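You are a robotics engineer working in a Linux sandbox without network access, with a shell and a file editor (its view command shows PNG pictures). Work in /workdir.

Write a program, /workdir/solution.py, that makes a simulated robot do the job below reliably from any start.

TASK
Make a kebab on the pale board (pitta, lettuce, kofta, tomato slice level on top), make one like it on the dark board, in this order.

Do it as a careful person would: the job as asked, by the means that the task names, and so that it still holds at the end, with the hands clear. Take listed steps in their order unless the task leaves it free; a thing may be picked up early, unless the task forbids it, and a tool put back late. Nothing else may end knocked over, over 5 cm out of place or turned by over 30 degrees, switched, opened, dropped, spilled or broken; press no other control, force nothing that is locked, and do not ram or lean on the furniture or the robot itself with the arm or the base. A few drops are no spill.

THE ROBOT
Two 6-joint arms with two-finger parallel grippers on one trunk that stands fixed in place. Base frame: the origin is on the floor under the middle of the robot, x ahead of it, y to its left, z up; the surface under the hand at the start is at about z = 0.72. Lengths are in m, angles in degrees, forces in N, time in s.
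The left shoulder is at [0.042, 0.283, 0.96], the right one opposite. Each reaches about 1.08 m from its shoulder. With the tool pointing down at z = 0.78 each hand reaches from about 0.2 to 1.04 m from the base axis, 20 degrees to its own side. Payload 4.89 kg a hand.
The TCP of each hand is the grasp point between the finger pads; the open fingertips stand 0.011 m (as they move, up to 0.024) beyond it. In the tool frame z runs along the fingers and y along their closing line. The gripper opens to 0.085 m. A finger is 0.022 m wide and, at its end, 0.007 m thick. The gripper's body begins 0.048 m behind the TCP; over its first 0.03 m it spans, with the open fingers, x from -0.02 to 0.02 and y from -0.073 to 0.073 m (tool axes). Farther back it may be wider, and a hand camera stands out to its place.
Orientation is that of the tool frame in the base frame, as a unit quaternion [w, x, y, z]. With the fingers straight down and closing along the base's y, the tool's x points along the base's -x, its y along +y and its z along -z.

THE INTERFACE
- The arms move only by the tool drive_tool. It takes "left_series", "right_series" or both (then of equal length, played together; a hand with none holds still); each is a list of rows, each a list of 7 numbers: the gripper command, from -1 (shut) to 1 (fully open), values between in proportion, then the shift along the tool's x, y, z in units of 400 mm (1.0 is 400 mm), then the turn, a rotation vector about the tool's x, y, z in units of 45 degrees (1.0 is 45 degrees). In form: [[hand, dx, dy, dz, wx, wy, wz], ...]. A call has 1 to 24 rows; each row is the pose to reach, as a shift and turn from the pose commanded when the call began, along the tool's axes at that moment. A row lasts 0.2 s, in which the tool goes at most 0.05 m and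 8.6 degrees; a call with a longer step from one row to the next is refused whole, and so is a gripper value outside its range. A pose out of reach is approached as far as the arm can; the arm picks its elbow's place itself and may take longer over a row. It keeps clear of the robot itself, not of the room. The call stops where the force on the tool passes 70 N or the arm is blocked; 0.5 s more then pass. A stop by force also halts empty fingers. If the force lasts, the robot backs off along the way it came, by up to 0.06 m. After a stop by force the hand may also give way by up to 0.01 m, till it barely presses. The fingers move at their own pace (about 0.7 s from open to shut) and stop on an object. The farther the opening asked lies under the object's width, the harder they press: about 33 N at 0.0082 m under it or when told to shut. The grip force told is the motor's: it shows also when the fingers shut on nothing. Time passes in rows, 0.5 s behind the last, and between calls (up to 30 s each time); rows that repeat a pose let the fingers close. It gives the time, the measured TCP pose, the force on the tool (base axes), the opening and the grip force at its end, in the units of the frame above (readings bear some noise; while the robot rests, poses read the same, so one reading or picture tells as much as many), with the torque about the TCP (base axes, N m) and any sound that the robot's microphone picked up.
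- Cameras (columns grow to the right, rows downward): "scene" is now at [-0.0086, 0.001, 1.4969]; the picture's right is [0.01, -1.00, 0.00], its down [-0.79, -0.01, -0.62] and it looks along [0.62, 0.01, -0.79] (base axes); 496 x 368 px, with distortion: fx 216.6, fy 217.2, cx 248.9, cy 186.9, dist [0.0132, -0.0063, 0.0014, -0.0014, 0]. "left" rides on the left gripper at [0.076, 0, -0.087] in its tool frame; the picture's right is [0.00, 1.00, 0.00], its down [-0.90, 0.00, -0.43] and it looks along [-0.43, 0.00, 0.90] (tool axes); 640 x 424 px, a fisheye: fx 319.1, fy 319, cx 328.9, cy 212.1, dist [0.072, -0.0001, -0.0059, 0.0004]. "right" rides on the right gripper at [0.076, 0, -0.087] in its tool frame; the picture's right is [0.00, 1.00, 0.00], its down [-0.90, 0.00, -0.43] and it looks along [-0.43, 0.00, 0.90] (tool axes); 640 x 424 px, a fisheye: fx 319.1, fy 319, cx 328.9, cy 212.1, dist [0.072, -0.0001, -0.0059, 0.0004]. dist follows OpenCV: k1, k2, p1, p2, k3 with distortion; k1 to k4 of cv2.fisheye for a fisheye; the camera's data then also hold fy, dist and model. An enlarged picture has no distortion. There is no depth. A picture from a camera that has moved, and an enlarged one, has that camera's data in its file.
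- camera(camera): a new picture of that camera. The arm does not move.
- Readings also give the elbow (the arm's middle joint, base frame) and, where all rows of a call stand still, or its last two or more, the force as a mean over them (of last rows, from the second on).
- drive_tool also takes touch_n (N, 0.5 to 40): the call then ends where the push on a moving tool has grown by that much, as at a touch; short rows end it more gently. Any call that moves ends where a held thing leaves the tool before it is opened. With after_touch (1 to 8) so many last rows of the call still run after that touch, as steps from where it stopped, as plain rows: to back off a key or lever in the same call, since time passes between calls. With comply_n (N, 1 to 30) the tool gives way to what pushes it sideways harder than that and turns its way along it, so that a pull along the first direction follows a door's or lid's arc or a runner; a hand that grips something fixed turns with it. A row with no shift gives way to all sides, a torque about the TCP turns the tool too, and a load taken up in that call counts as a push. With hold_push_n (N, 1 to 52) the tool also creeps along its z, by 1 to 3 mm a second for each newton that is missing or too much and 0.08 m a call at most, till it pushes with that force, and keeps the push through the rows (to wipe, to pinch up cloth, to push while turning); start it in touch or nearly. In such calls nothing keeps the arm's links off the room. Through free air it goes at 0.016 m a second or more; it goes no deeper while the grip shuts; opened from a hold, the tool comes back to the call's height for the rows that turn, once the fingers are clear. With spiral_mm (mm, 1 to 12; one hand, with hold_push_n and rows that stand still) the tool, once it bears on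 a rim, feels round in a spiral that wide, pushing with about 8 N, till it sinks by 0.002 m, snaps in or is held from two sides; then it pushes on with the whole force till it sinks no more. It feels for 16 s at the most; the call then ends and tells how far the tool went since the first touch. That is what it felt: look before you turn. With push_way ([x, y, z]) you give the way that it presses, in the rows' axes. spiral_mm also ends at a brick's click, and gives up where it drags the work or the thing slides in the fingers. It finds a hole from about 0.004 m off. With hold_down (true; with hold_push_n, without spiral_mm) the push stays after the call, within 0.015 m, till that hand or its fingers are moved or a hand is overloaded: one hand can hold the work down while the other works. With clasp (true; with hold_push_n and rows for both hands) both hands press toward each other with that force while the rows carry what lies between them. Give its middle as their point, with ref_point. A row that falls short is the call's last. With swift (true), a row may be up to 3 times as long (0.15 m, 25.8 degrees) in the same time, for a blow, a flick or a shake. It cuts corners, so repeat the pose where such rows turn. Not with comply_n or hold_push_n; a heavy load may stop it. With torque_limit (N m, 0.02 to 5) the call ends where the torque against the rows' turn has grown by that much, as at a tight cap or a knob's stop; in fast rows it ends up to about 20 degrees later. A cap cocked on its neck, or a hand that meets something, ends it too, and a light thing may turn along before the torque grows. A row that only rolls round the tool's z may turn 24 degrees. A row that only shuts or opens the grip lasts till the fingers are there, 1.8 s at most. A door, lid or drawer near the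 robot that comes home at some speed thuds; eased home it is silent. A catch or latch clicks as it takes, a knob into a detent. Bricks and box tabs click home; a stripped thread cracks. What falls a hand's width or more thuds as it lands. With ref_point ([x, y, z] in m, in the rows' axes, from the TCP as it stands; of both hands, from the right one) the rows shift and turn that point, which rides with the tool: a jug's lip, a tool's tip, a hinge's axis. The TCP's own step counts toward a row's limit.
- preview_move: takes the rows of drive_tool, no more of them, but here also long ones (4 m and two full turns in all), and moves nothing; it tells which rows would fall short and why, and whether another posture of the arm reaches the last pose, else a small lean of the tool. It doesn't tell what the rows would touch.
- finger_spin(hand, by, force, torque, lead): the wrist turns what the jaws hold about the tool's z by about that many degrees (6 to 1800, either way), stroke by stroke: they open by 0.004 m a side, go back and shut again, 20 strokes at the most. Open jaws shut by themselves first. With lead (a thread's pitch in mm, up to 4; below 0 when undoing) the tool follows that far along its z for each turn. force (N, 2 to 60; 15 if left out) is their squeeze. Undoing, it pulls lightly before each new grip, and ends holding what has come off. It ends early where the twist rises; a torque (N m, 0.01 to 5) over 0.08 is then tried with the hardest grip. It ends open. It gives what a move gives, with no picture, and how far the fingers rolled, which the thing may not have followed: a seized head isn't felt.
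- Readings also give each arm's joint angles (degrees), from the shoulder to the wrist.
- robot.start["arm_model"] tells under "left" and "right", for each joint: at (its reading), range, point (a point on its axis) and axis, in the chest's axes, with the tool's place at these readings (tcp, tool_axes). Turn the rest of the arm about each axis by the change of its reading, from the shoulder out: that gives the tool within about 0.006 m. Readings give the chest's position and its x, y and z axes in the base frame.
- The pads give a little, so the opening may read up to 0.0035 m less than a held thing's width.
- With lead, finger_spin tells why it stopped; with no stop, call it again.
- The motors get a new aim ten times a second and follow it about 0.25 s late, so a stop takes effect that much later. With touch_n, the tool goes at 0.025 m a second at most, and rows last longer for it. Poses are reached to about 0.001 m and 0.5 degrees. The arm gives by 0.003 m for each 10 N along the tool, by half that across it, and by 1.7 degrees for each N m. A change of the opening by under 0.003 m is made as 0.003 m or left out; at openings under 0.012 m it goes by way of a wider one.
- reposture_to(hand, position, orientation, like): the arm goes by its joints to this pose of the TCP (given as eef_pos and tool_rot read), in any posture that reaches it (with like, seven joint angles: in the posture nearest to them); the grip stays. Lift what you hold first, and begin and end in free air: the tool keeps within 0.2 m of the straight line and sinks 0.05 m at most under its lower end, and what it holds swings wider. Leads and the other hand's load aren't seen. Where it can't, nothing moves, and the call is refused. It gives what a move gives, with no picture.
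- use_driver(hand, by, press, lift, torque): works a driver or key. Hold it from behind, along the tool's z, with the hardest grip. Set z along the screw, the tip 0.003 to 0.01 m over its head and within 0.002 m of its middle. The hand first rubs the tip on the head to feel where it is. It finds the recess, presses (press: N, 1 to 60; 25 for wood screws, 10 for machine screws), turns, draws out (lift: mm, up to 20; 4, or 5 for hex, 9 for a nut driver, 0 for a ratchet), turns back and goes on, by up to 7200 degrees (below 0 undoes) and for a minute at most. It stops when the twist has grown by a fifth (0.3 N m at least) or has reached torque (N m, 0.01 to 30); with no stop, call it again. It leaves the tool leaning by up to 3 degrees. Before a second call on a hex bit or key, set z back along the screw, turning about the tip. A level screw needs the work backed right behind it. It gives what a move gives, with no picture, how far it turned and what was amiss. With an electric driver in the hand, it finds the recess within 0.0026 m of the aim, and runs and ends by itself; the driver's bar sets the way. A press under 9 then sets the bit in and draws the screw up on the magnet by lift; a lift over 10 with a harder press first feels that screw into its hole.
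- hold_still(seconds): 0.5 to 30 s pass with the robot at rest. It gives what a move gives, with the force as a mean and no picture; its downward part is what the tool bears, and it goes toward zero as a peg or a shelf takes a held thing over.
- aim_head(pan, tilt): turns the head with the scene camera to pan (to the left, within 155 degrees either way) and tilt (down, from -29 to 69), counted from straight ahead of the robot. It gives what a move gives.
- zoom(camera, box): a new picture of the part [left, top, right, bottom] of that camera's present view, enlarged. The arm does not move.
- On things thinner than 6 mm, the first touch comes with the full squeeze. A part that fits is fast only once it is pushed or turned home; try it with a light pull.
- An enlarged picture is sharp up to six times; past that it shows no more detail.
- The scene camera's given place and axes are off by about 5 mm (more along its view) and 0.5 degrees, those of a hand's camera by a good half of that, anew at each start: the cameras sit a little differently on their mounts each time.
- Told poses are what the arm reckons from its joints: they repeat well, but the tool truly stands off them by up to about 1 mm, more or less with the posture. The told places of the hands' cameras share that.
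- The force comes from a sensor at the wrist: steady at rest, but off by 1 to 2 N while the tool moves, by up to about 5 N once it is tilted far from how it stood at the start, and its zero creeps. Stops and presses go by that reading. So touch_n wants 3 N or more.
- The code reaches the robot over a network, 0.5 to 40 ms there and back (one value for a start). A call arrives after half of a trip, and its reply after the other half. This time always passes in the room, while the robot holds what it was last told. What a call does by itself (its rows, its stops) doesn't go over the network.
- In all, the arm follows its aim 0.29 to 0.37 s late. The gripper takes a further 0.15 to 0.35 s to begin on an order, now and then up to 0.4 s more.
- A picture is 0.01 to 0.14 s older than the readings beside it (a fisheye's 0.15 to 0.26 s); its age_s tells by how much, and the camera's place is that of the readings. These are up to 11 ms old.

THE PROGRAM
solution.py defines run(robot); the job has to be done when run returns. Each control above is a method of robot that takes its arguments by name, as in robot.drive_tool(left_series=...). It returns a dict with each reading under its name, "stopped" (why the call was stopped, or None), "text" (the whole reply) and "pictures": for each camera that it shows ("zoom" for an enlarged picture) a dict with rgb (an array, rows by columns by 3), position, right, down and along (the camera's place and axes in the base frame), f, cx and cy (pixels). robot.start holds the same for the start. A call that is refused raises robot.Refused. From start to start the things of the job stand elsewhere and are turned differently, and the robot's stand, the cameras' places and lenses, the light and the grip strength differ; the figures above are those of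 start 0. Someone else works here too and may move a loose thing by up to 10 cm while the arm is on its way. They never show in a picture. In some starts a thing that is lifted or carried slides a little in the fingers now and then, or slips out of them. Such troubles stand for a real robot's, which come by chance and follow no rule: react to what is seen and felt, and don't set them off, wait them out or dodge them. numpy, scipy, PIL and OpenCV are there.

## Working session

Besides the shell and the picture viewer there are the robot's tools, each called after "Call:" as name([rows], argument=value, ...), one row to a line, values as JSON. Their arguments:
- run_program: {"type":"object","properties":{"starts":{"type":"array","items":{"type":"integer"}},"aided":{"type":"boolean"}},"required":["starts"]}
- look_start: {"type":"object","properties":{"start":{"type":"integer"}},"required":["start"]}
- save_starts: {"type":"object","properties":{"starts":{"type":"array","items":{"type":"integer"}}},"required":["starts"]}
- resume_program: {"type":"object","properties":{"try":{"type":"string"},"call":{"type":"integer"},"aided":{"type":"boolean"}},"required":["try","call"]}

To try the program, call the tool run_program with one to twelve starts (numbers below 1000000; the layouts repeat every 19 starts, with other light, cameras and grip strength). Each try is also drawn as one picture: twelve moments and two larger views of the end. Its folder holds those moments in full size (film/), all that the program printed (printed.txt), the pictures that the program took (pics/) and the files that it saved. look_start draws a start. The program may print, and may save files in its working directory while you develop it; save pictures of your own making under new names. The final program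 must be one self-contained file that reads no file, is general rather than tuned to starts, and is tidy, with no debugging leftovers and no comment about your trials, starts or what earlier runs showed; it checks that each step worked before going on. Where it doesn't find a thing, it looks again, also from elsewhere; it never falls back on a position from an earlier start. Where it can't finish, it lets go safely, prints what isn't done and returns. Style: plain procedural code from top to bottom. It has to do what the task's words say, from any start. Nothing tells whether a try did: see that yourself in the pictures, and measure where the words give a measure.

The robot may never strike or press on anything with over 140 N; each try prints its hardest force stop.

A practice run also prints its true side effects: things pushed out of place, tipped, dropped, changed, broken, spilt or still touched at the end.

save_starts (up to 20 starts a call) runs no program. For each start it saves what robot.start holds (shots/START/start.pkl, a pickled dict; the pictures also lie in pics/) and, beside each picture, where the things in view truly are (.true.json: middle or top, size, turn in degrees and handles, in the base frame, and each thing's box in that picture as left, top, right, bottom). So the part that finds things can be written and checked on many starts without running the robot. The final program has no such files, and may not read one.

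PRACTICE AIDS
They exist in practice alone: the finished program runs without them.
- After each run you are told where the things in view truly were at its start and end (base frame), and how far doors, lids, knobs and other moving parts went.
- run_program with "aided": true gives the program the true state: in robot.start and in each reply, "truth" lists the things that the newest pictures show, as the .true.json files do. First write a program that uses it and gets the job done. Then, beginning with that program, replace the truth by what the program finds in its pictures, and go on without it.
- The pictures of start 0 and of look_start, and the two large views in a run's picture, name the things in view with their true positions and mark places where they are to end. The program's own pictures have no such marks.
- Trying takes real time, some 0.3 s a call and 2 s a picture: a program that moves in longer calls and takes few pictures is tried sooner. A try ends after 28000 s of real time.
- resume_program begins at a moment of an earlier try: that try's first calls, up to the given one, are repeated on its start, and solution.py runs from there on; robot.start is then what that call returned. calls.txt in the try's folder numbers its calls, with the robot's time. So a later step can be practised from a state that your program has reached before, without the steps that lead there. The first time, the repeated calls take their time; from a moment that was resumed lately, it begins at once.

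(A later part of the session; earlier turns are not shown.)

```bash
cd /workdir/dev; wc -l p*.py hooks.py; cat build.sh; cat p1_head.py p2_see.py
```

```text
  163 p1_head.py
  221 p2_see.py
  270 p3_move.py
  396 p4_task.py
    9 plib.py
    9 pv.py
   72 hooks.py
 1140 total
#!/bin/bash
cd /workdir/dev
cat p1_head.py p2_see.py p3_move.py p4_task.py "$@" > /workdir/solution.py
python -m py_compile /workdir/solution.py && wc -l /workdir/solution.py
"""Makes a kebab on the pale board, then one like it on the dark board.

A hand's pose is an array [x, y, z, yaw, lean, opening]: the point midway between the fingertips,
the turn about the vertical and the lean about the tool's x axis in degrees, and the opening.
A thing is a dict of its kind, its middle "xy", its "yaw" and the height "z" on which it rests.
"cell" is a dict of the robot and of all that is known about it and about the table.
"""
from functools import lru_cache
from itertools import product

import cv2
import numpy as np
from scipy.ndimage import binary_dilation, binary_erosion, map_coordinates
from scipy.spatial.transform import Rotation

BOARDS = ("pale board", "dark board")
LAYERS = ("pitta", "lettuce", "kofta", "tomato")
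ATTEMPTS = 12
LEAST_FIT = 0.33
FLAT_PITTA_AREA = 0.0128

# Heights in the base frame.
TABLE_Z = 0.72
TRAY_Z = TABLE_Z + 0.004
TRIVET_Z = TABLE_Z + 0.028
CARRY_Z = TABLE_Z + 0.10
HANG_Z = TABLE_Z + 0.235

PARKED = {"left": (0.45, 0.56, 1.0), "right": (0.45, -0.56, 1.0)}
TABLE_MIDDLE = np.array([0.65, -0.03])
FULL_OPENING = 0.085
REACH = 0.92  # from an arm's upright axis, with the tool pointing down

# For each kind: half length, half width and squareness of its outline, the height of that
# outline over what it rests on, and by how much it raises the next layer.
SIZES = {
    "pale board": (0.105, 0.070, 30, 0.018, 0.018),
    "dark board": (0.105, 0.070, 30, 0.018, 0.018),
    "pitta": (0.0845, 0.0545, 2.1, 0.004, 0.007),
    "lettuce": (0.080, 0.042, 2, 0.011, 0.0045),
    "kofta": (0.067, 0.023, 4, 0.010, 0.018),
    "tomato": (0.0225, 0.0225, 2, 0.006, 0.008),
}
# Half of a leaf's green blade, from the notch of its white stalk to its tip.
BLADE = [(-0.030, 0.002), (-0.058, 0.018), (-0.050, 0.024), (-0.040, 0.029), (-0.020, 0.036), (0.0, 0.041),
         (0.020, 0.042), (0.040, 0.040), (0.060, 0.029), (0.070, 0.018), (0.079, 0.002)]

# The grips on each filling: the place along it, the turn of the hand, its width there and a drawback.
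GRIPS = {
    "lettuce": [(-0.006, 0, 0.078, 0), (-0.018, 0, 0.075, 0.3), (0.02, 0, 0.08, 0.5), (-0.038, 0, 0.063, 1.2),
                (0.058, 0, 0.07, 1.4)],
    "kofta": [(0, 0, 0.042, 0), (0.02, 0, 0.042, 0.4), (-0.02, 0, 0.042, 0.4)],
    "tomato": [(0, turn, 0.045, abs(turn) / 300) for turn in (0, 30, -30, 60, -60, 90)],
}
# For each filling: how far under its width the first light squeeze goes, how much deeper each further one,
# and the fingertips' height over its underside.
SQUEEZES = {"lettuce": (0.0038, 0.0018, 0.001), "kofta": (0.012, 0.003, 0.004), "tomato": (0.0057, 0.0017, 0.0015)}
HOLDING_FORCE = 2.2
# How far in from its rim a pitta is scooped up or gathered; each lean for scooping with the room that it needs.
SCOOP_DEPTH, GATHER_DEPTH = 0.018, 0.025
SCOOPS = ((60, 0.15), (52, 0.15), (44, 0.03))
# How far each layer may lie from the middle of the one below, along it and across it.
TOLERANCE = {"pitta": (0.02, 0.016), "lettuce": (0.02, 0.012), "kofta": (0.02, 0.012), "tomato": (0.02, 0.007)}

# Colours relative to the table's, so that light and colour cast drop out:
# mean and spread of log(red / green), log(blue / green) and log(green).
TABLE_RGB = (100.0, 128.0, 158.0)
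COLOURS = [
    ("table", (0.00, 0.00, -0.15), (0.06, 0.06, 0.50)),
    ("china", (0.235, -0.235, 0.45), (0.025, 0.028, 0.30)),
    ("china", (0.23, -0.34, 0.18), (0.022, 0.055, 0.14)),
    ("trivet", (0.50, -0.60, -0.15), (0.05, 0.07, 0.20)),
    ("pale board", (0.38, -0.46, 0.27), (0.03, 0.05, 0.13)),
    ("dark board", (0.42, -0.33, -0.20), (0.04, 0.03, 0.22)),
    ("dark board", (0.33, -0.28, 0.12), (0.03, 0.025, 0.15)),
    ("pitta", (0.31, -0.36, 0.56), (0.05, 0.06, 0.12)),
    ("pitta", (0.24, -0.31, 0.56), (0.035, 0.035, 0.08)),
    ("lettuce", (0.17, -0.72, 0.50), (0.05, 0.10, 0.30)),
    ("kofta", (0.43, -0.42, 0.00), (0.035, 0.04, 0.16)),
    ("tomato", (0.90, -0.48, -0.15), (0.17, 0.18, 0.35)),
]


# ---------------------------------------------------------------- geometry

def heading(yaw):
    """The level unit vector at this angle."""
    return np.array([np.cos(np.radians(yaw)), np.sin(np.radians(yaw))])


def wrap(angle, period=360):
    return (angle + period / 2) % period - period / 2


def distance(a, b):
    return float(np.linalg.norm(np.subtract(a, b)))


def outline(kind):
    """The outline of a kind as a polygon, with its length along x."""
    if kind == "lettuce":
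        return np.array(BLADE + [(x, -y) for x, y in reversed(BLADE)])
    length, width, squareness = SIZES[kind][:3]
    rays = heading(np.arange(0, 360, 2)).T
    return rays / np.linalg.norm(rays / (length, width), ord=squareness, axis=1, keepdims=True)


def offset_from(thing, xy):
    """Points along and across a thing, counted from its middle."""
    return (xy - thing["xy"]) @ np.array([heading(thing["yaw"]), heading(thing["yaw"] + 90)]).T


def point_on(thing, along, across):
    return thing["xy"] + along * heading(thing["yaw"]) + across * heading(thing["yaw"] + 90)


def carried(thing, before, after):
    """A thing as it lies once what carries it has gone from one place and yaw to another."""
    return dict(thing, xy=point_on(after, *offset_from(before, thing["xy"])),
                yaw=thing["yaw"] + after["yaw"] - before["yaw"], z=thing["z"] + after["z"] - before["z"])


def place_of(pose):
    return {"xy": pose[:2], "z": pose[2], "yaw": pose[3]}


def covers(thing, xy, margin=0.0):
    length, width, squareness = SIZES[thing["kind"]][:3]
    return np.linalg.norm(offset_from(thing, xy) / (length + margin, width + margin), ord=squareness, axis=-1) < 1


def top_of(thing):
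    return thing["z"] + SIZES[thing["kind"]][4]


def finger_reach(opening):
    """How far the fingertips stand beyond the TCP; they swing forward as they shut."""
    return np.interp(opening, (0, 0.015, 0.03, 0.045, 0.06, 0.07, 0.085),
                     (0.024, 0.024, 0.0234, 0.0216, 0.0188, 0.0162, 0.011))


def upright(xy, z, yaw, opening):
    return np.array([xy[0], xy[1], z, yaw, 0.0, opening])


def leaning(xy, z, azimuth, lean, opening):
    """The pose that points along an azimuth with the inner edge of its lower fingertip at a place."""
    forward, up = opening / 2 * heading(abs(lean))
    return np.array([*(xy + forward * heading(azimuth)), z + up, wrap(azimuth - 90 * np.sign(lean)), lean, opening])


def tool_frame(pose):
    """The TCP's position and rotation matrix for a pose."""
    axes = Rotation.from_euler("ZX", pose[3:5], degrees=True).as_matrix() @ np.diag([-1.0, 1.0, -1.0])
    return pose[:3] - finger_reach(pose[5]) * axes[:, 2], axes


def read_frame(reading, hand):
    """The TCP's position and rotation matrix in a reading."""
    quaternion = np.roll(reading[hand + "_tool_rot"], -1)
    return np.array(reading[hand + "_eef_pos"]), Rotation.from_quat(quaternion).as_matrix()


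# ---------------------------------------------------------------- seeing

def project(picture, points):
    """The pixels (column, row) at which points of the base frame appear."""
    rays = np.asarray(points) - picture["position"]
    x, y, z = rays @ picture["right"], rays @ picture["down"], rays @ picture["along"]
    dist = picture.get("dist")
    if picture.get("model") == "fisheye":
        radius = np.hypot(x, y) + 1e-9
        angle = np.arctan2(radius, z)
        scale = angle * np.polyval([*dist[::-1], 1], angle ** 2) / radius
    else:
        scale = 1 / np.maximum(z, 1e-3)
        if dist is not None:
            scale = scale * np.polyval([dist[1], dist[0], 1], (x * x + y * y) * scale ** 2)
    return np.stack([picture["cx"] + picture["f"] * x * scale,
                     picture["cy"] + picture.get("fy", picture["f"]) * y * scale], axis=-1)


def level_grid(middle, half, pitch, z):
    """Points of a level square; rows run along y, columns along x."""
    steps = np.arange(-round(half / pitch), round(half / pitch) + 1) * pitch
    x, y = np.meshgrid(middle[0] + steps, middle[1] + steps)
    return np.stack([x, y, np.full_like(x, z)], axis=-1)


def sample(picture, image, points):
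    """The values of an image, laid over the picture, at a 2-D array of points; 0 outside."""
    pixels = project(picture, points).astype(np.float32)
    return cv2.remap(image, pixels[..., 0], pixels[..., 1], cv2.INTER_LINEAR)


def table_colour(picture):
    """The colour in which a camera sees the blue table."""
    rgb = sample(picture, picture["rgb"], level_grid(TABLE_MIDDLE, 0.4, 0.01, TABLE_Z)).reshape(-1, 3).astype(float)
    blue = rgb[(rgb[:, 2] > 1.15 * rgb[:, 0]) & (rgb[:, 2] > rgb[:, 1])]
    if len(blue) == 0:
        return np.array(TABLE_RGB)
    return np.median(blue[blue[:, 2] > 0.6 * np.percentile(blue[:, 2], 95)], axis=0)


def mount_error(reading, hand):
    """How far a hand's camera sits off its told place (tool axes), from the fingers' light flanks."""
    picture = reading["pictures"][hand]
    position, axes = read_frame(reading, hand)
    grey = cv2.GaussianBlur(picture["rgb"].mean(axis=2), (0, 0), 1.0)
    inner, outer, root = reading[hand + "_width"] / 2 + 0.002, reading[hand + "_width"] / 2 + 0.007, -0.0265
    marks = []
    for side in (-1, 1):
        for light in (-1, 1):
            inset = 0.0007 * light
            marks += [(0.011, side * y, z, light) for y in (inner + inset, outer - inset)
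                      for z in np.linspace(-0.024, 0, 9)]
            marks += [(0.011, side * y, root + inset, light) for y in np.linspace(inner + 0.001, outer - 0.001, 6)]
    marks = np.array(marks)
    best = np.zeros(3)
    for span, count in ((0.011, 27), (0.001, 11)):
        steps = np.linspace(-span, span, count)
        shifts = best + np.stack(np.meshgrid(steps, steps, steps), axis=-1).reshape(-1, 3)
        pixels = project(picture, position + (marks[:, :3] - shifts[:, None]) @ axes.T)
        contrast = map_coordinates(grey, [pixels[..., 1], pixels[..., 0]], order=1) @ marks[:, 3]
        best = shifts[contrast.argmax()]
    return best


def gripper_mask(picture, reading, hand):
    """1 where a hand's camera sees past its own gripper, else 0."""
    position, axes = read_frame(reading, hand)
    half = reading[hand + "_width"] / 2
    tip = finger_reach(2 * half)
    mask = np.ones(picture["rgb"].shape[:2], np.uint8)
    for side in (-1, 1):
        sections = [(0.011, half, half + 0.008, tip), (0.011, half, half + 0.012, tip - 0.036),
                    (0.016, half - 0.004, half + 0.021, tip - 0.046), (0.020, 0.005, half + 0.03, -0.058)]
        for pair in zip(sections, sections[1:]):
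            corners = [(x, side * y, z) for depth, near, far, z in pair for x in (-depth, depth) for y in (near, far)]
            pixels = project(picture, position + np.array(corners) @ axes.T)
            cv2.fillConvexPoly(mask, cv2.convexHull(pixels.round().astype(np.int32)), 0)
    return cv2.erode(mask, np.ones((5, 5), np.uint8))


def colour_features(rgb, table_rgb):
    red, green, blue = np.moveaxis(np.log(np.clip(rgb, 1, 255) / table_rgb).astype(np.float32), -1, 0)
    return red - green, blue - green, green


def classify(picture, mask=1):
    """Adds to a picture an image for each colour: +1 where it is, -1 where it is not, 0 where hidden."""
    table_rgb = table_colour(picture)
    features = colour_features(cv2.GaussianBlur(picture["rgb"].astype(np.float32), (0, 0), 1.0), table_rgb)
    weights = {}
    for name, (red, blue, level), spreads in COLOURS:
        means = colour_features(table_rgb * np.exp([level + red, level, level + blue]), table_rgb)
        misfit = sum(((value - mean) / spread) ** 2 for value, mean, spread in zip(features, means, spreads))
        weights[name] = weights.get(name, 0) + (1 + misfit / 6) ** -5
    total = sum(weights.values()) + 1e-4
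    weights["kofta"] += 0.5 * weights["dark board"] + 0.3 * weights["pale board"]  # its shade and its shine
    bleached = cv2.GaussianBlur(weights["pitta"] / total, (0, 0), 10) * (picture["rgb"][..., 0] > 247)
    weights["pitta"] += np.clip(5 * bleached, 0.3, 1) * weights["china"]
    return dict(picture, evidence={name: ((2 * weight / total - 1) * mask).astype(np.float32)
                                   for name, weight in weights.items()})


@lru_cache(maxsize=None)
def template(kind, pitch):
    """Weights that add up to +1/2 on a band inside a kind's outline and to -1/2 on one outside."""
    half = int((np.linalg.norm(outline(kind), axis=1).max() + 0.012) / pitch)
    fine = np.zeros((8 * half + 4, 8 * half + 4), np.uint8)
    cv2.fillPoly(fine, [np.round((outline(kind) * 4 / pitch + 4 * half + 1.5) * 16).astype(np.int32)], 1, shift=4)
    depth = (cv2.distanceTransform(fine, cv2.DIST_L2, 5) - cv2.distanceTransform(1 - fine, cv2.DIST_L2, 5)) * pitch / 4
    inside, outside = (depth > 0) & (depth < 0.014), (depth < 0) & (depth > -0.008)
    weights = (inside / inside.sum() - outside / outside.sum()).astype(np.float32)
    return 8 * cv2.resize(weights, None, fx=0.25, fy=0.25, interpolation=cv2.INTER_AREA)


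def match(view, kind, z, middle, reach, pitch, yaws, but):
    """For each place within reach of a middle: the place, how well the kind fits there and at which yaw."""
    weights = template(kind, pitch)
    half = weights.shape[0] // 2
    grid = level_grid(middle, (round(reach / pitch) + half) * pitch, pitch, z + SIZES[kind][3])
    evidence = sample(view, view["evidence"][kind], grid)
    for other in but:
        evidence[covers(other, grid[..., :2], 0.006)] = -1
    fits = np.array([cv2.matchTemplate(
        evidence, cv2.warpAffine(weights, cv2.getRotationMatrix2D((half, half), -float(yaw), 1), weights.shape),
        cv2.TM_CCORR) for yaw in yaws])
    return grid[half:-half, half:-half, :2].reshape(-1, 2), fits.max(axis=0).ravel(), yaws[fits.argmax(axis=0).ravel()]


def locate(view, kind, z, near, reach, but=()):
    """The thing of this kind near a place, other than the things "but"; None if none is seen."""
    yaws = np.arange(0, {"tomato": 1, "lettuce": 360}.get(kind, 180), 6.0)
    places, fits, yaws = match(view, kind, z, near, reach, 0.003, yaws, but)
    best = np.argmax(fits - 0.25 * np.linalg.norm(places - near, axis=1) / max(reach, 0.12))
    places, fits, yaws = match(view, kind, z, places[best], 0.006, 0.001, yaws[best] + np.arange(-6.0, 7.0), but)
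    best = fits.argmax()
    if fits[best] < LEAST_FIT:
        return None
    return {"kind": kind, "xy": places[best], "yaw": yaws[best], "z": z, "fit": float(fits[best])}


def find_bread(view, z, near, reach, but=()):
    """The patch of pitta nearest to a place, whatever its shape, with the corners of its rim; or None.

    Its browned spots tell it from china.
    """
    grid = level_grid(near, reach + 0.1, 0.002, z)
    evidence = cv2.GaussianBlur(sample(view, view["evidence"]["pitta"], grid), (0, 0), 1.0)
    browned = sample(view, view["evidence"]["pale board"], grid) > -0.6
    for other in but:
        evidence[covers(other, grid[..., :2], 0.012)] = -1
    bread = cv2.morphologyEx((evidence > 0.05).astype(np.uint8), cv2.MORPH_CLOSE, np.ones((3, 3), np.uint8))
    bread = cv2.morphologyEx(bread, cv2.MORPH_OPEN, cv2.getStructuringElement(cv2.MORPH_ELLIPSE, (7, 7)))
    patches = []
    for contour in cv2.findContours(bread, cv2.RETR_EXTERNAL, cv2.CHAIN_APPROX_NONE)[0]:
        hull = cv2.convexHull(contour)
        inside = cv2.fillConvexPoly(np.zeros_like(bread), hull, 1) > 0
        points, area = grid[inside][:, :2], inside.sum() * 0.002 ** 2
        if not 0.0045 < area < 0.025 or distance(points.mean(axis=0), near) > reach:
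            continue
        if evidence[inside].mean() > 0.25 and browned[binary_erosion(inside, iterations=2)].mean() > 0.02:
            x, y = np.linalg.eigh(np.cov(points.T))[1][:, 1]
            corners = cv2.approxPolyDP(hull, 1.5, True)[:, 0]
            patches.append({"kind": "pitta", "xy": points.mean(axis=0), "yaw": np.degrees(np.arctan2(y, x)), "z": z,
                            "rim": grid[corners[:, 1], corners[:, 0], :2], "area": area})
    return min(patches, key=lambda patch: distance(patch["xy"], near), default=None)


def clutter(view, thing):
    """A function that tells which share of some points near a thing is not on bare table or bare china."""
    grid = level_grid(thing["xy"], 0.11, 0.001, thing["z"] + 0.004)
    table, china = (sample(view, view["evidence"][name], grid) > 0 for name in ("table", "china"))
    taken = ~(table | (china & ~binary_dilation(table, iterations=6)))
    return lambda xy: map_coordinates(taken.astype(float), ((xy - grid[0, 0, :2]) / 0.001).T[::-1], order=1).mean()


def inward(thing, yaw):
    """The level unit vector, across a yaw, toward the side of a thing on which less of the table shows."""
    view, side = thing["view"], heading(yaw + 90)
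    beside = [level_grid(thing["xy"] + 0.07 * sign * side, 0.014, 0.002, thing["z"]) for sign in (1, -1)]
    ahead, behind = (sample(view, view["evidence"]["table"], points).mean() for points in beside)
    return side if ahead < behind else -side


def rim_is_free(view, rim, azimuth, z, room):
    """Whether a point is on a pitta's own rim, with only bare table to be seen where a hand comes in toward it."""
    def strip(name, near, far):
        out, across = np.meshgrid(np.linspace(near, far, 25), np.linspace(-0.013, 0.013, 13))
        xy = rim - out[..., None] * heading(azimuth) + across[..., None] * heading(azimuth + 90)
        return sample(view, view["evidence"][name], np.dstack([xy, np.full_like(out, z)]))

    table = strip("table", 0.006, room)
    return np.sum(table < 0) < 0.04 * np.sum(table > 0) and np.mean(strip("trivet", -0.008, 0.004) > 0) < 0.12


def bread_on_fingers(view, pose):
    """Whether a pitta shows right at the fingertips of an upright hand."""
    across, down = np.meshgrid(np.linspace(-0.6, 0.6, 13) * pose[5], np.linspace(-0.008, 0.008, 9))
    xy = pose[:2] + across[..., None] * heading(pose[3] + 90)
    bread = sample(view, view["evidence"]["pitta"], np.dstack([xy, pose[2] - down]))
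    return np.mean(bread > 0) > 0.15


def measure_rim(views, middle, azimuth):
    """The distance from a pitta's middle back along an azimuth to its rim, and the rim's height.

    The rim's height is the one at which two views agree on that distance.
    """
    heights = np.arange(TABLE_Z - 0.01, TABLE_Z + 0.05, 0.001)
    out, z = np.meshgrid(np.arange(0.03, 0.125, 0.0005), heights)
    radii = []
    for view in views:
        table = 0
        for across in np.linspace(-0.008, 0.008, 5):
            xy = middle - out[..., None] * heading(azimuth) + across * heading(azimuth + 90)
            table = table + sample(view, view["evidence"]["table"], np.dstack([xy, z]))
        radii.append(out[0, np.cumsum(table, axis=1).argmin(axis=1)])
    best = np.abs(radii[0] - radii[1]).argmin()
    return radii[0][best], heights[best]
```

```bash
cd /workdir/dev; cat p3_move.py
```

```text
# ---------------------------------------------------------------- moving

def adopt_reading(cell, hand):
    """Takes the measured pose of a hand as the one that it is told to hold."""
    position, axes = cell["frame"][hand] = read_frame(cell["reading"], hand)
    opening = cell["pose"][hand][5]
    yaw = np.degrees(np.arctan2(-axes[1, 0], -axes[0, 0]))
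    lean = np.degrees(np.arctan2(axes[:2, 2] @ heading(yaw + 90), -axes[2, 2]))
    cell["pose"][hand] = np.array([*(position + finger_reach(opening) * axes[:, 2]), yaw, lean, opening])


def rows_to(cell, hand, poses):
    position, axes = cell["frame"][hand]
    rows = []
    for pose in poses:
        new_position, new_axes = tool_frame(pose)
        rows.append([2 * pose[5] / FULL_OPENING - 1, *(axes.T @ (new_position - position) / 0.4),
                     *(Rotation.from_matrix(axes.T @ new_axes).as_rotvec(degrees=True) / 45)])
    return {hand + "_series": np.array(rows).tolist()}


def drive(cell, hand, waypoints, step=0.045, **options):
    """Moves a hand through poses in straight lines. False if it was stopped or fell short."""
    poses = [cell["pose"][hand]]
    for goal in waypoints:
        stride = min(step, 0.045 - abs(finger_reach(goal[5]) - finger_reach(poses[-1][5])))
        count = max(1, distance(goal[:3], poses[-1][:3]) / stride, distance(goal[3:5], poses[-1][3:5]) / 7.5)
        line = np.linspace(poses[-1], goal, int(np.ceil(count)) + 1)[1:]
        line[:, 5] = goal[5]
        poses.extend(line)
    for first in range(1, len(poses), 22):
        part = poses[max(first - 1, 1):first + 22]
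        reading = cell["reading"] = cell["robot"].drive_tool(**rows_to(cell, hand, part), **options)
        cell["pose"][hand], cell["frame"][hand] = part[-1], tool_frame(part[-1])
        (position, axes), (told_position, told_axes) = read_frame(reading, hand), cell["frame"][hand]
        short, askew = distance(position, told_position), distance(axes, told_axes)
        if reading["stopped"] or short > 0.003 or askew > 0.04:
            adopt_reading(cell, hand)
        if reading["stopped"] or short > 0.015 or askew > 0.15:
            return False
    return True


def raised(pose, by):
    return pose + (0, 0, by, 0, 0, 0)


def opened(pose, opening):
    return np.append(pose[:5], opening)


def travel(cell, hand, goal, clear_z=CARRY_Z):
    """Moves a hand to a pose, keeping at least at clear_z between the two places."""
    pose = cell["pose"][hand]
    waypoints = []
    if distance(pose[:2], goal[:2]) > 0.02 or distance(pose[3:5], goal[3:5]) > 20:
        waypoints = [raised(end, clear_z - end[2]) for end in (pose, goal) if end[2] < clear_z - 0.005]
    return drive(cell, hand, waypoints + [goal])


def set_opening(cell, hand, opening, **options):
    """Moves the fingers alone. Gives the grip force."""
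    row = [2 * float(opening) / FULL_OPENING - 1, 0, 0, 0, 0, 0, 0]
    reading = cell["reading"] = cell["robot"].drive_tool(**{hand + "_series": [row]}, **options)
    position, axes = cell["frame"][hand]
    cell["pose"][hand] = np.array([*(position + finger_reach(opening) * axes[:, 2]), *cell["pose"][hand][3:5], opening])
    if reading["stopped"] or options:
        adopt_reading(cell, hand)
    return reading[hand + "_grip_force"]


def squeeze(cell, hand, openings, free, **options):
    """Closes the fingers to each of these openings in turn, from a free one, until they hold something."""
    for opening in openings:
        if set_opening(cell, hand, opening, **options) >= HOLDING_FORCE:
            return True
        set_opening(cell, hand, free)
    return False


def press_on(cell, hand, xy, yaw, opening):
    """Lowers the fingertips from above the table's things until they press lightly on something."""
    over = upright(xy, TABLE_Z + 0.055, yaw, opening)
    return travel(cell, hand, over) and not drive(cell, hand, [raised(over, -0.06)], step=0.003, touch_n=3)


def in_reach(cell, hand, poses):
    """Whether a hand could go through these poses in turn."""
    path = [cell["pose"][hand]]
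    for goal in poses:
        path.extend(np.linspace(path[-1], goal, int(abs(goal[3] - path[-1][3]) / 120) + 2)[1:])
    try:
        return "would fall short" not in cell["robot"].preview_move(**rows_to(cell, hand, path[1:]))["text"]
    except cell["robot"].Refused:
        return False


def park(cell, hand):
    """Takes an empty hand up and to its own side, out of the way and out of the view."""
    goal = np.array([*PARKED[hand], 0, 0, FULL_OPENING])
    if distance(cell["pose"][hand][:3], goal[:3]) > 0.05:
        travel(cell, hand, goal)


def other_hand(hand):
    return "left" if hand == "right" else "right"


def holds(cell, hand):
    return cell["reading"][hand + "_grip_force"] > 0.7


def put_down(cell, hand):
    """Lowers whatever a hand still holds until it touches, and lets go."""
    if holds(cell, hand):
        pose = cell["pose"][hand]
        drive(cell, hand, [raised(pose, TABLE_Z + 0.004 - pose[2])], step=0.005, touch_n=3)
        set_opening(cell, hand, min(pose[5] + 0.025, FULL_OPENING))
        drive(cell, hand, [raised(cell["pose"][hand], 0.05)])


def wrist_yaw(cell, hand, yaw):
    """This yaw or its opposite: the one inside the wrist's range that is nearest to the present one."""
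    yaws = wrap(yaw, 180) + np.array([-180, 0, 180])
    return min(yaws[np.abs(yaws) <= 105], key=lambda each: abs(each - cell["pose"][hand][3]))


def viewing_yaw(cell, hand, thing):
    """The yaw at which the fingers close across a filling, and along a pitta or a board."""
    return wrist_yaw(cell, hand, thing["yaw"] + (0 if thing["kind"] in GRIPS else 90))


def choose_hand(cell, thing, target):
    """The hand that best reaches both a thing and where it is to go, with the other one parked."""
    stretch = {hand: max(distance(cell["axis"][hand], each["xy"]) for each in (thing, target)) for hand in PARKED}
    hand = "left" if thing["kind"] == "pitta" else "right"
    if stretch[hand] > REACH - 0.07:
        hand = min(stretch, key=stretch.get)
    park(cell, other_hand(hand))
    return hand


# ---------------------------------------------------------------- finding things

def look(cell, hand):
    """A classified picture from a hand's camera."""
    reading = cell["reading"]
    picture = dict(cell["robot"].camera(camera=hand)["pictures"][hand])
    picture["position"] = picture["position"] + read_frame(reading, hand)[1] @ cell["mount"][hand]
    return classify(picture, gripper_mask(picture, reading, hand))


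def look_from(cell, hand, xy, z, yaw, opening=FULL_OPENING):
    """A classified picture with the fingertips at a place, or as near to it as the arm easily reaches."""
    out = xy - cell["axis"][hand]
    out *= min(1, (REACH - 0.01 - 0.25 * (z - TABLE_Z)) / np.linalg.norm(out))
    travel(cell, hand, upright(cell["axis"][hand] + out, z, yaw, opening))
    return look(cell, hand)


def overview(cell):
    """A classified, enlarged picture of the table from the head, with both hands parked."""
    for hand in PARKED:
        park(cell, hand)
    whole = cell["robot"].camera(camera="scene")["pictures"]["scene"]
    corners = project(whole, [(*(TABLE_MIDDLE + (x, y)), TABLE_Z) for x in (-0.36, 0.36) for y in (-0.6, 0.6)])
    box = np.clip([corners.min(axis=0), corners.max(axis=0)], 0, whole["rgb"].shape[1::-1]).astype(int)
    return classify(cell["robot"].zoom(camera="scene", box=box.ravel().tolist())["pictures"]["zoom"])


def floor_heights(kind):
    """The heights at which a kind may rest when it is not on a board."""
    return {"pitta": (TRIVET_Z, TABLE_Z), **dict.fromkeys(BOARDS, (TABLE_Z,))}.get(kind, (TRAY_Z,))


def stack_height(cell, kind, xy):
    """The top of the board, or of the layers on it, that a thing here would rest on; None if there is none."""
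    tops = [top_of(layer) for stack in cell["stacks"].values() for layer in stack
            if kind in LAYERS and layer["kind"] != kind and covers(layer, xy)]
    return max(tops, default=None)


def settle(cell, view, kind, near, reach, but):
    """The outline of this kind that fits best near a place, at the height of whatever it lies on; or None."""
    expected = stack_height(cell, kind, near)
    heights = floor_heights(kind) + (() if expected is None else (expected,))
    found = [thing for thing in (locate(view, kind, z, near, reach, but) for z in heights) if thing]
    if not found:
        return None
    thing = max(found, key=lambda each: each["fit"] - distance(each["xy"], near) * 0.25 / max(reach, 0.12))
    z = stack_height(cell, kind, thing["xy"])
    if z is None and thing["z"] not in floor_heights(kind):
        z = floor_heights(kind)[-1]
    return thing if z in (None, thing["z"]) else locate(view, kind, z, thing["xy"], 0.03, but)


def spot(cell, view, kind, near, reach):
    """A thing of this kind in a view that is neither in the stock nor on a stack, or None.

    A pitta that does not lie flat is given with its "rim".
    """
    but = [*cell["stock"].get(kind, ()),
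           *(layer for stack in cell["stacks"].values() for layer in stack[1:] if layer["kind"] == kind)]
    if kind != "pitta":
        return settle(cell, view, kind, near, reach, but)
    bread = find_bread(view, TABLE_Z + 0.02, near, reach, but)
    flat = bread and settle(cell, view, kind, bread["xy"], 0.04, but)
    if flat is None or flat["fit"] < 0.45:
        return bread
    scale = (view["position"][2] - flat["z"] - SIZES[kind][3]) / (view["position"][2] - bread["z"])
    return flat if bread["area"] * scale ** 2 > FLAT_PITTA_AREA else bread


def search(cell, kind):
    """Looks all over the table for one of a kind that is not in the stock: from the head, then with each hand."""
    thing = spot(cell, overview(cell), kind, TABLE_MIDDLE, 0.6)
    for hand, side in (("left", 1), ("right", -1)):
        for x, y in ((0.42, 0.3), (0.72, 0.3), (0.72, 0.0), (0.42, 0.0)):
            if thing is None:
                park(cell, other_hand(hand))
                place = np.array([x, side * y])
                thing = spot(cell, look_from(cell, hand, place, TABLE_Z + 0.25, 0), kind, place, 0.3)
    return thing


def survey(cell):
    """Notes roughly where the ingredients and the boards are."""
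    view = overview(cell)
    for kind in LAYERS:
        cell["stock"][kind] = []
        for _ in BOARDS:
            thing = locate(view, kind, floor_heights(kind)[0], TABLE_MIDDLE, 0.6, cell["stock"][kind])
            if thing:
                cell["stock"][kind].append(thing)
    for kind in BOARDS:
        board = locate(view, kind, TABLE_Z, TABLE_MIDDLE, 0.6) or search(cell, kind)
        cell["stacks"][kind] = [board] if board else []


def inspect(cell, hand, thing):
    """Looks at a thing from above. Gives it as it really lies, with the view; None if it is nowhere near."""
    kind = thing["kind"]
    near, far = 0.10 if kind in GRIPS else 0.14, 0.24
    height = near
    for _ in range(5):
        yaw = viewing_yaw(cell, hand, thing)
        view = look_from(cell, hand, thing["xy"] + 0.03 * heading(yaw), thing["z"] + height, yaw)
        seen = spot(cell, view, kind, thing["xy"], 0.12 if height == near else 0.2)
        if seen and height == near and distance(seen["xy"], thing["xy"]) < 0.035:
            return dict(seen, view=view)
        if not seen and height == far:
            break
        thing, height = (seen, near) if seen else (thing, far)
    return None


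def follow_stack(cell, view, stack, reach=0.12):
    """Finds the top of a stack again, and notes it if the stack has been moved. False if it is not seen."""
    top = stack[-1]
    but = [layer for other in cell["stacks"].values() for layer in other
           if other is not stack and layer["kind"] == top["kind"]]
    seen = locate(view, top["kind"], top["z"], top["xy"], reach, but)
    if seen is None:
        return False
    turn = wrap(seen["yaw"] - top["yaw"], 180)
    if len(stack) == 1 or distance(seen["xy"], top["xy"]) > 0.008 or abs(turn) > 8:
        stack[:] = [carried(layer, top, dict(seen, yaw=top["yaw"] + turn)) for layer in stack]
    return True
```

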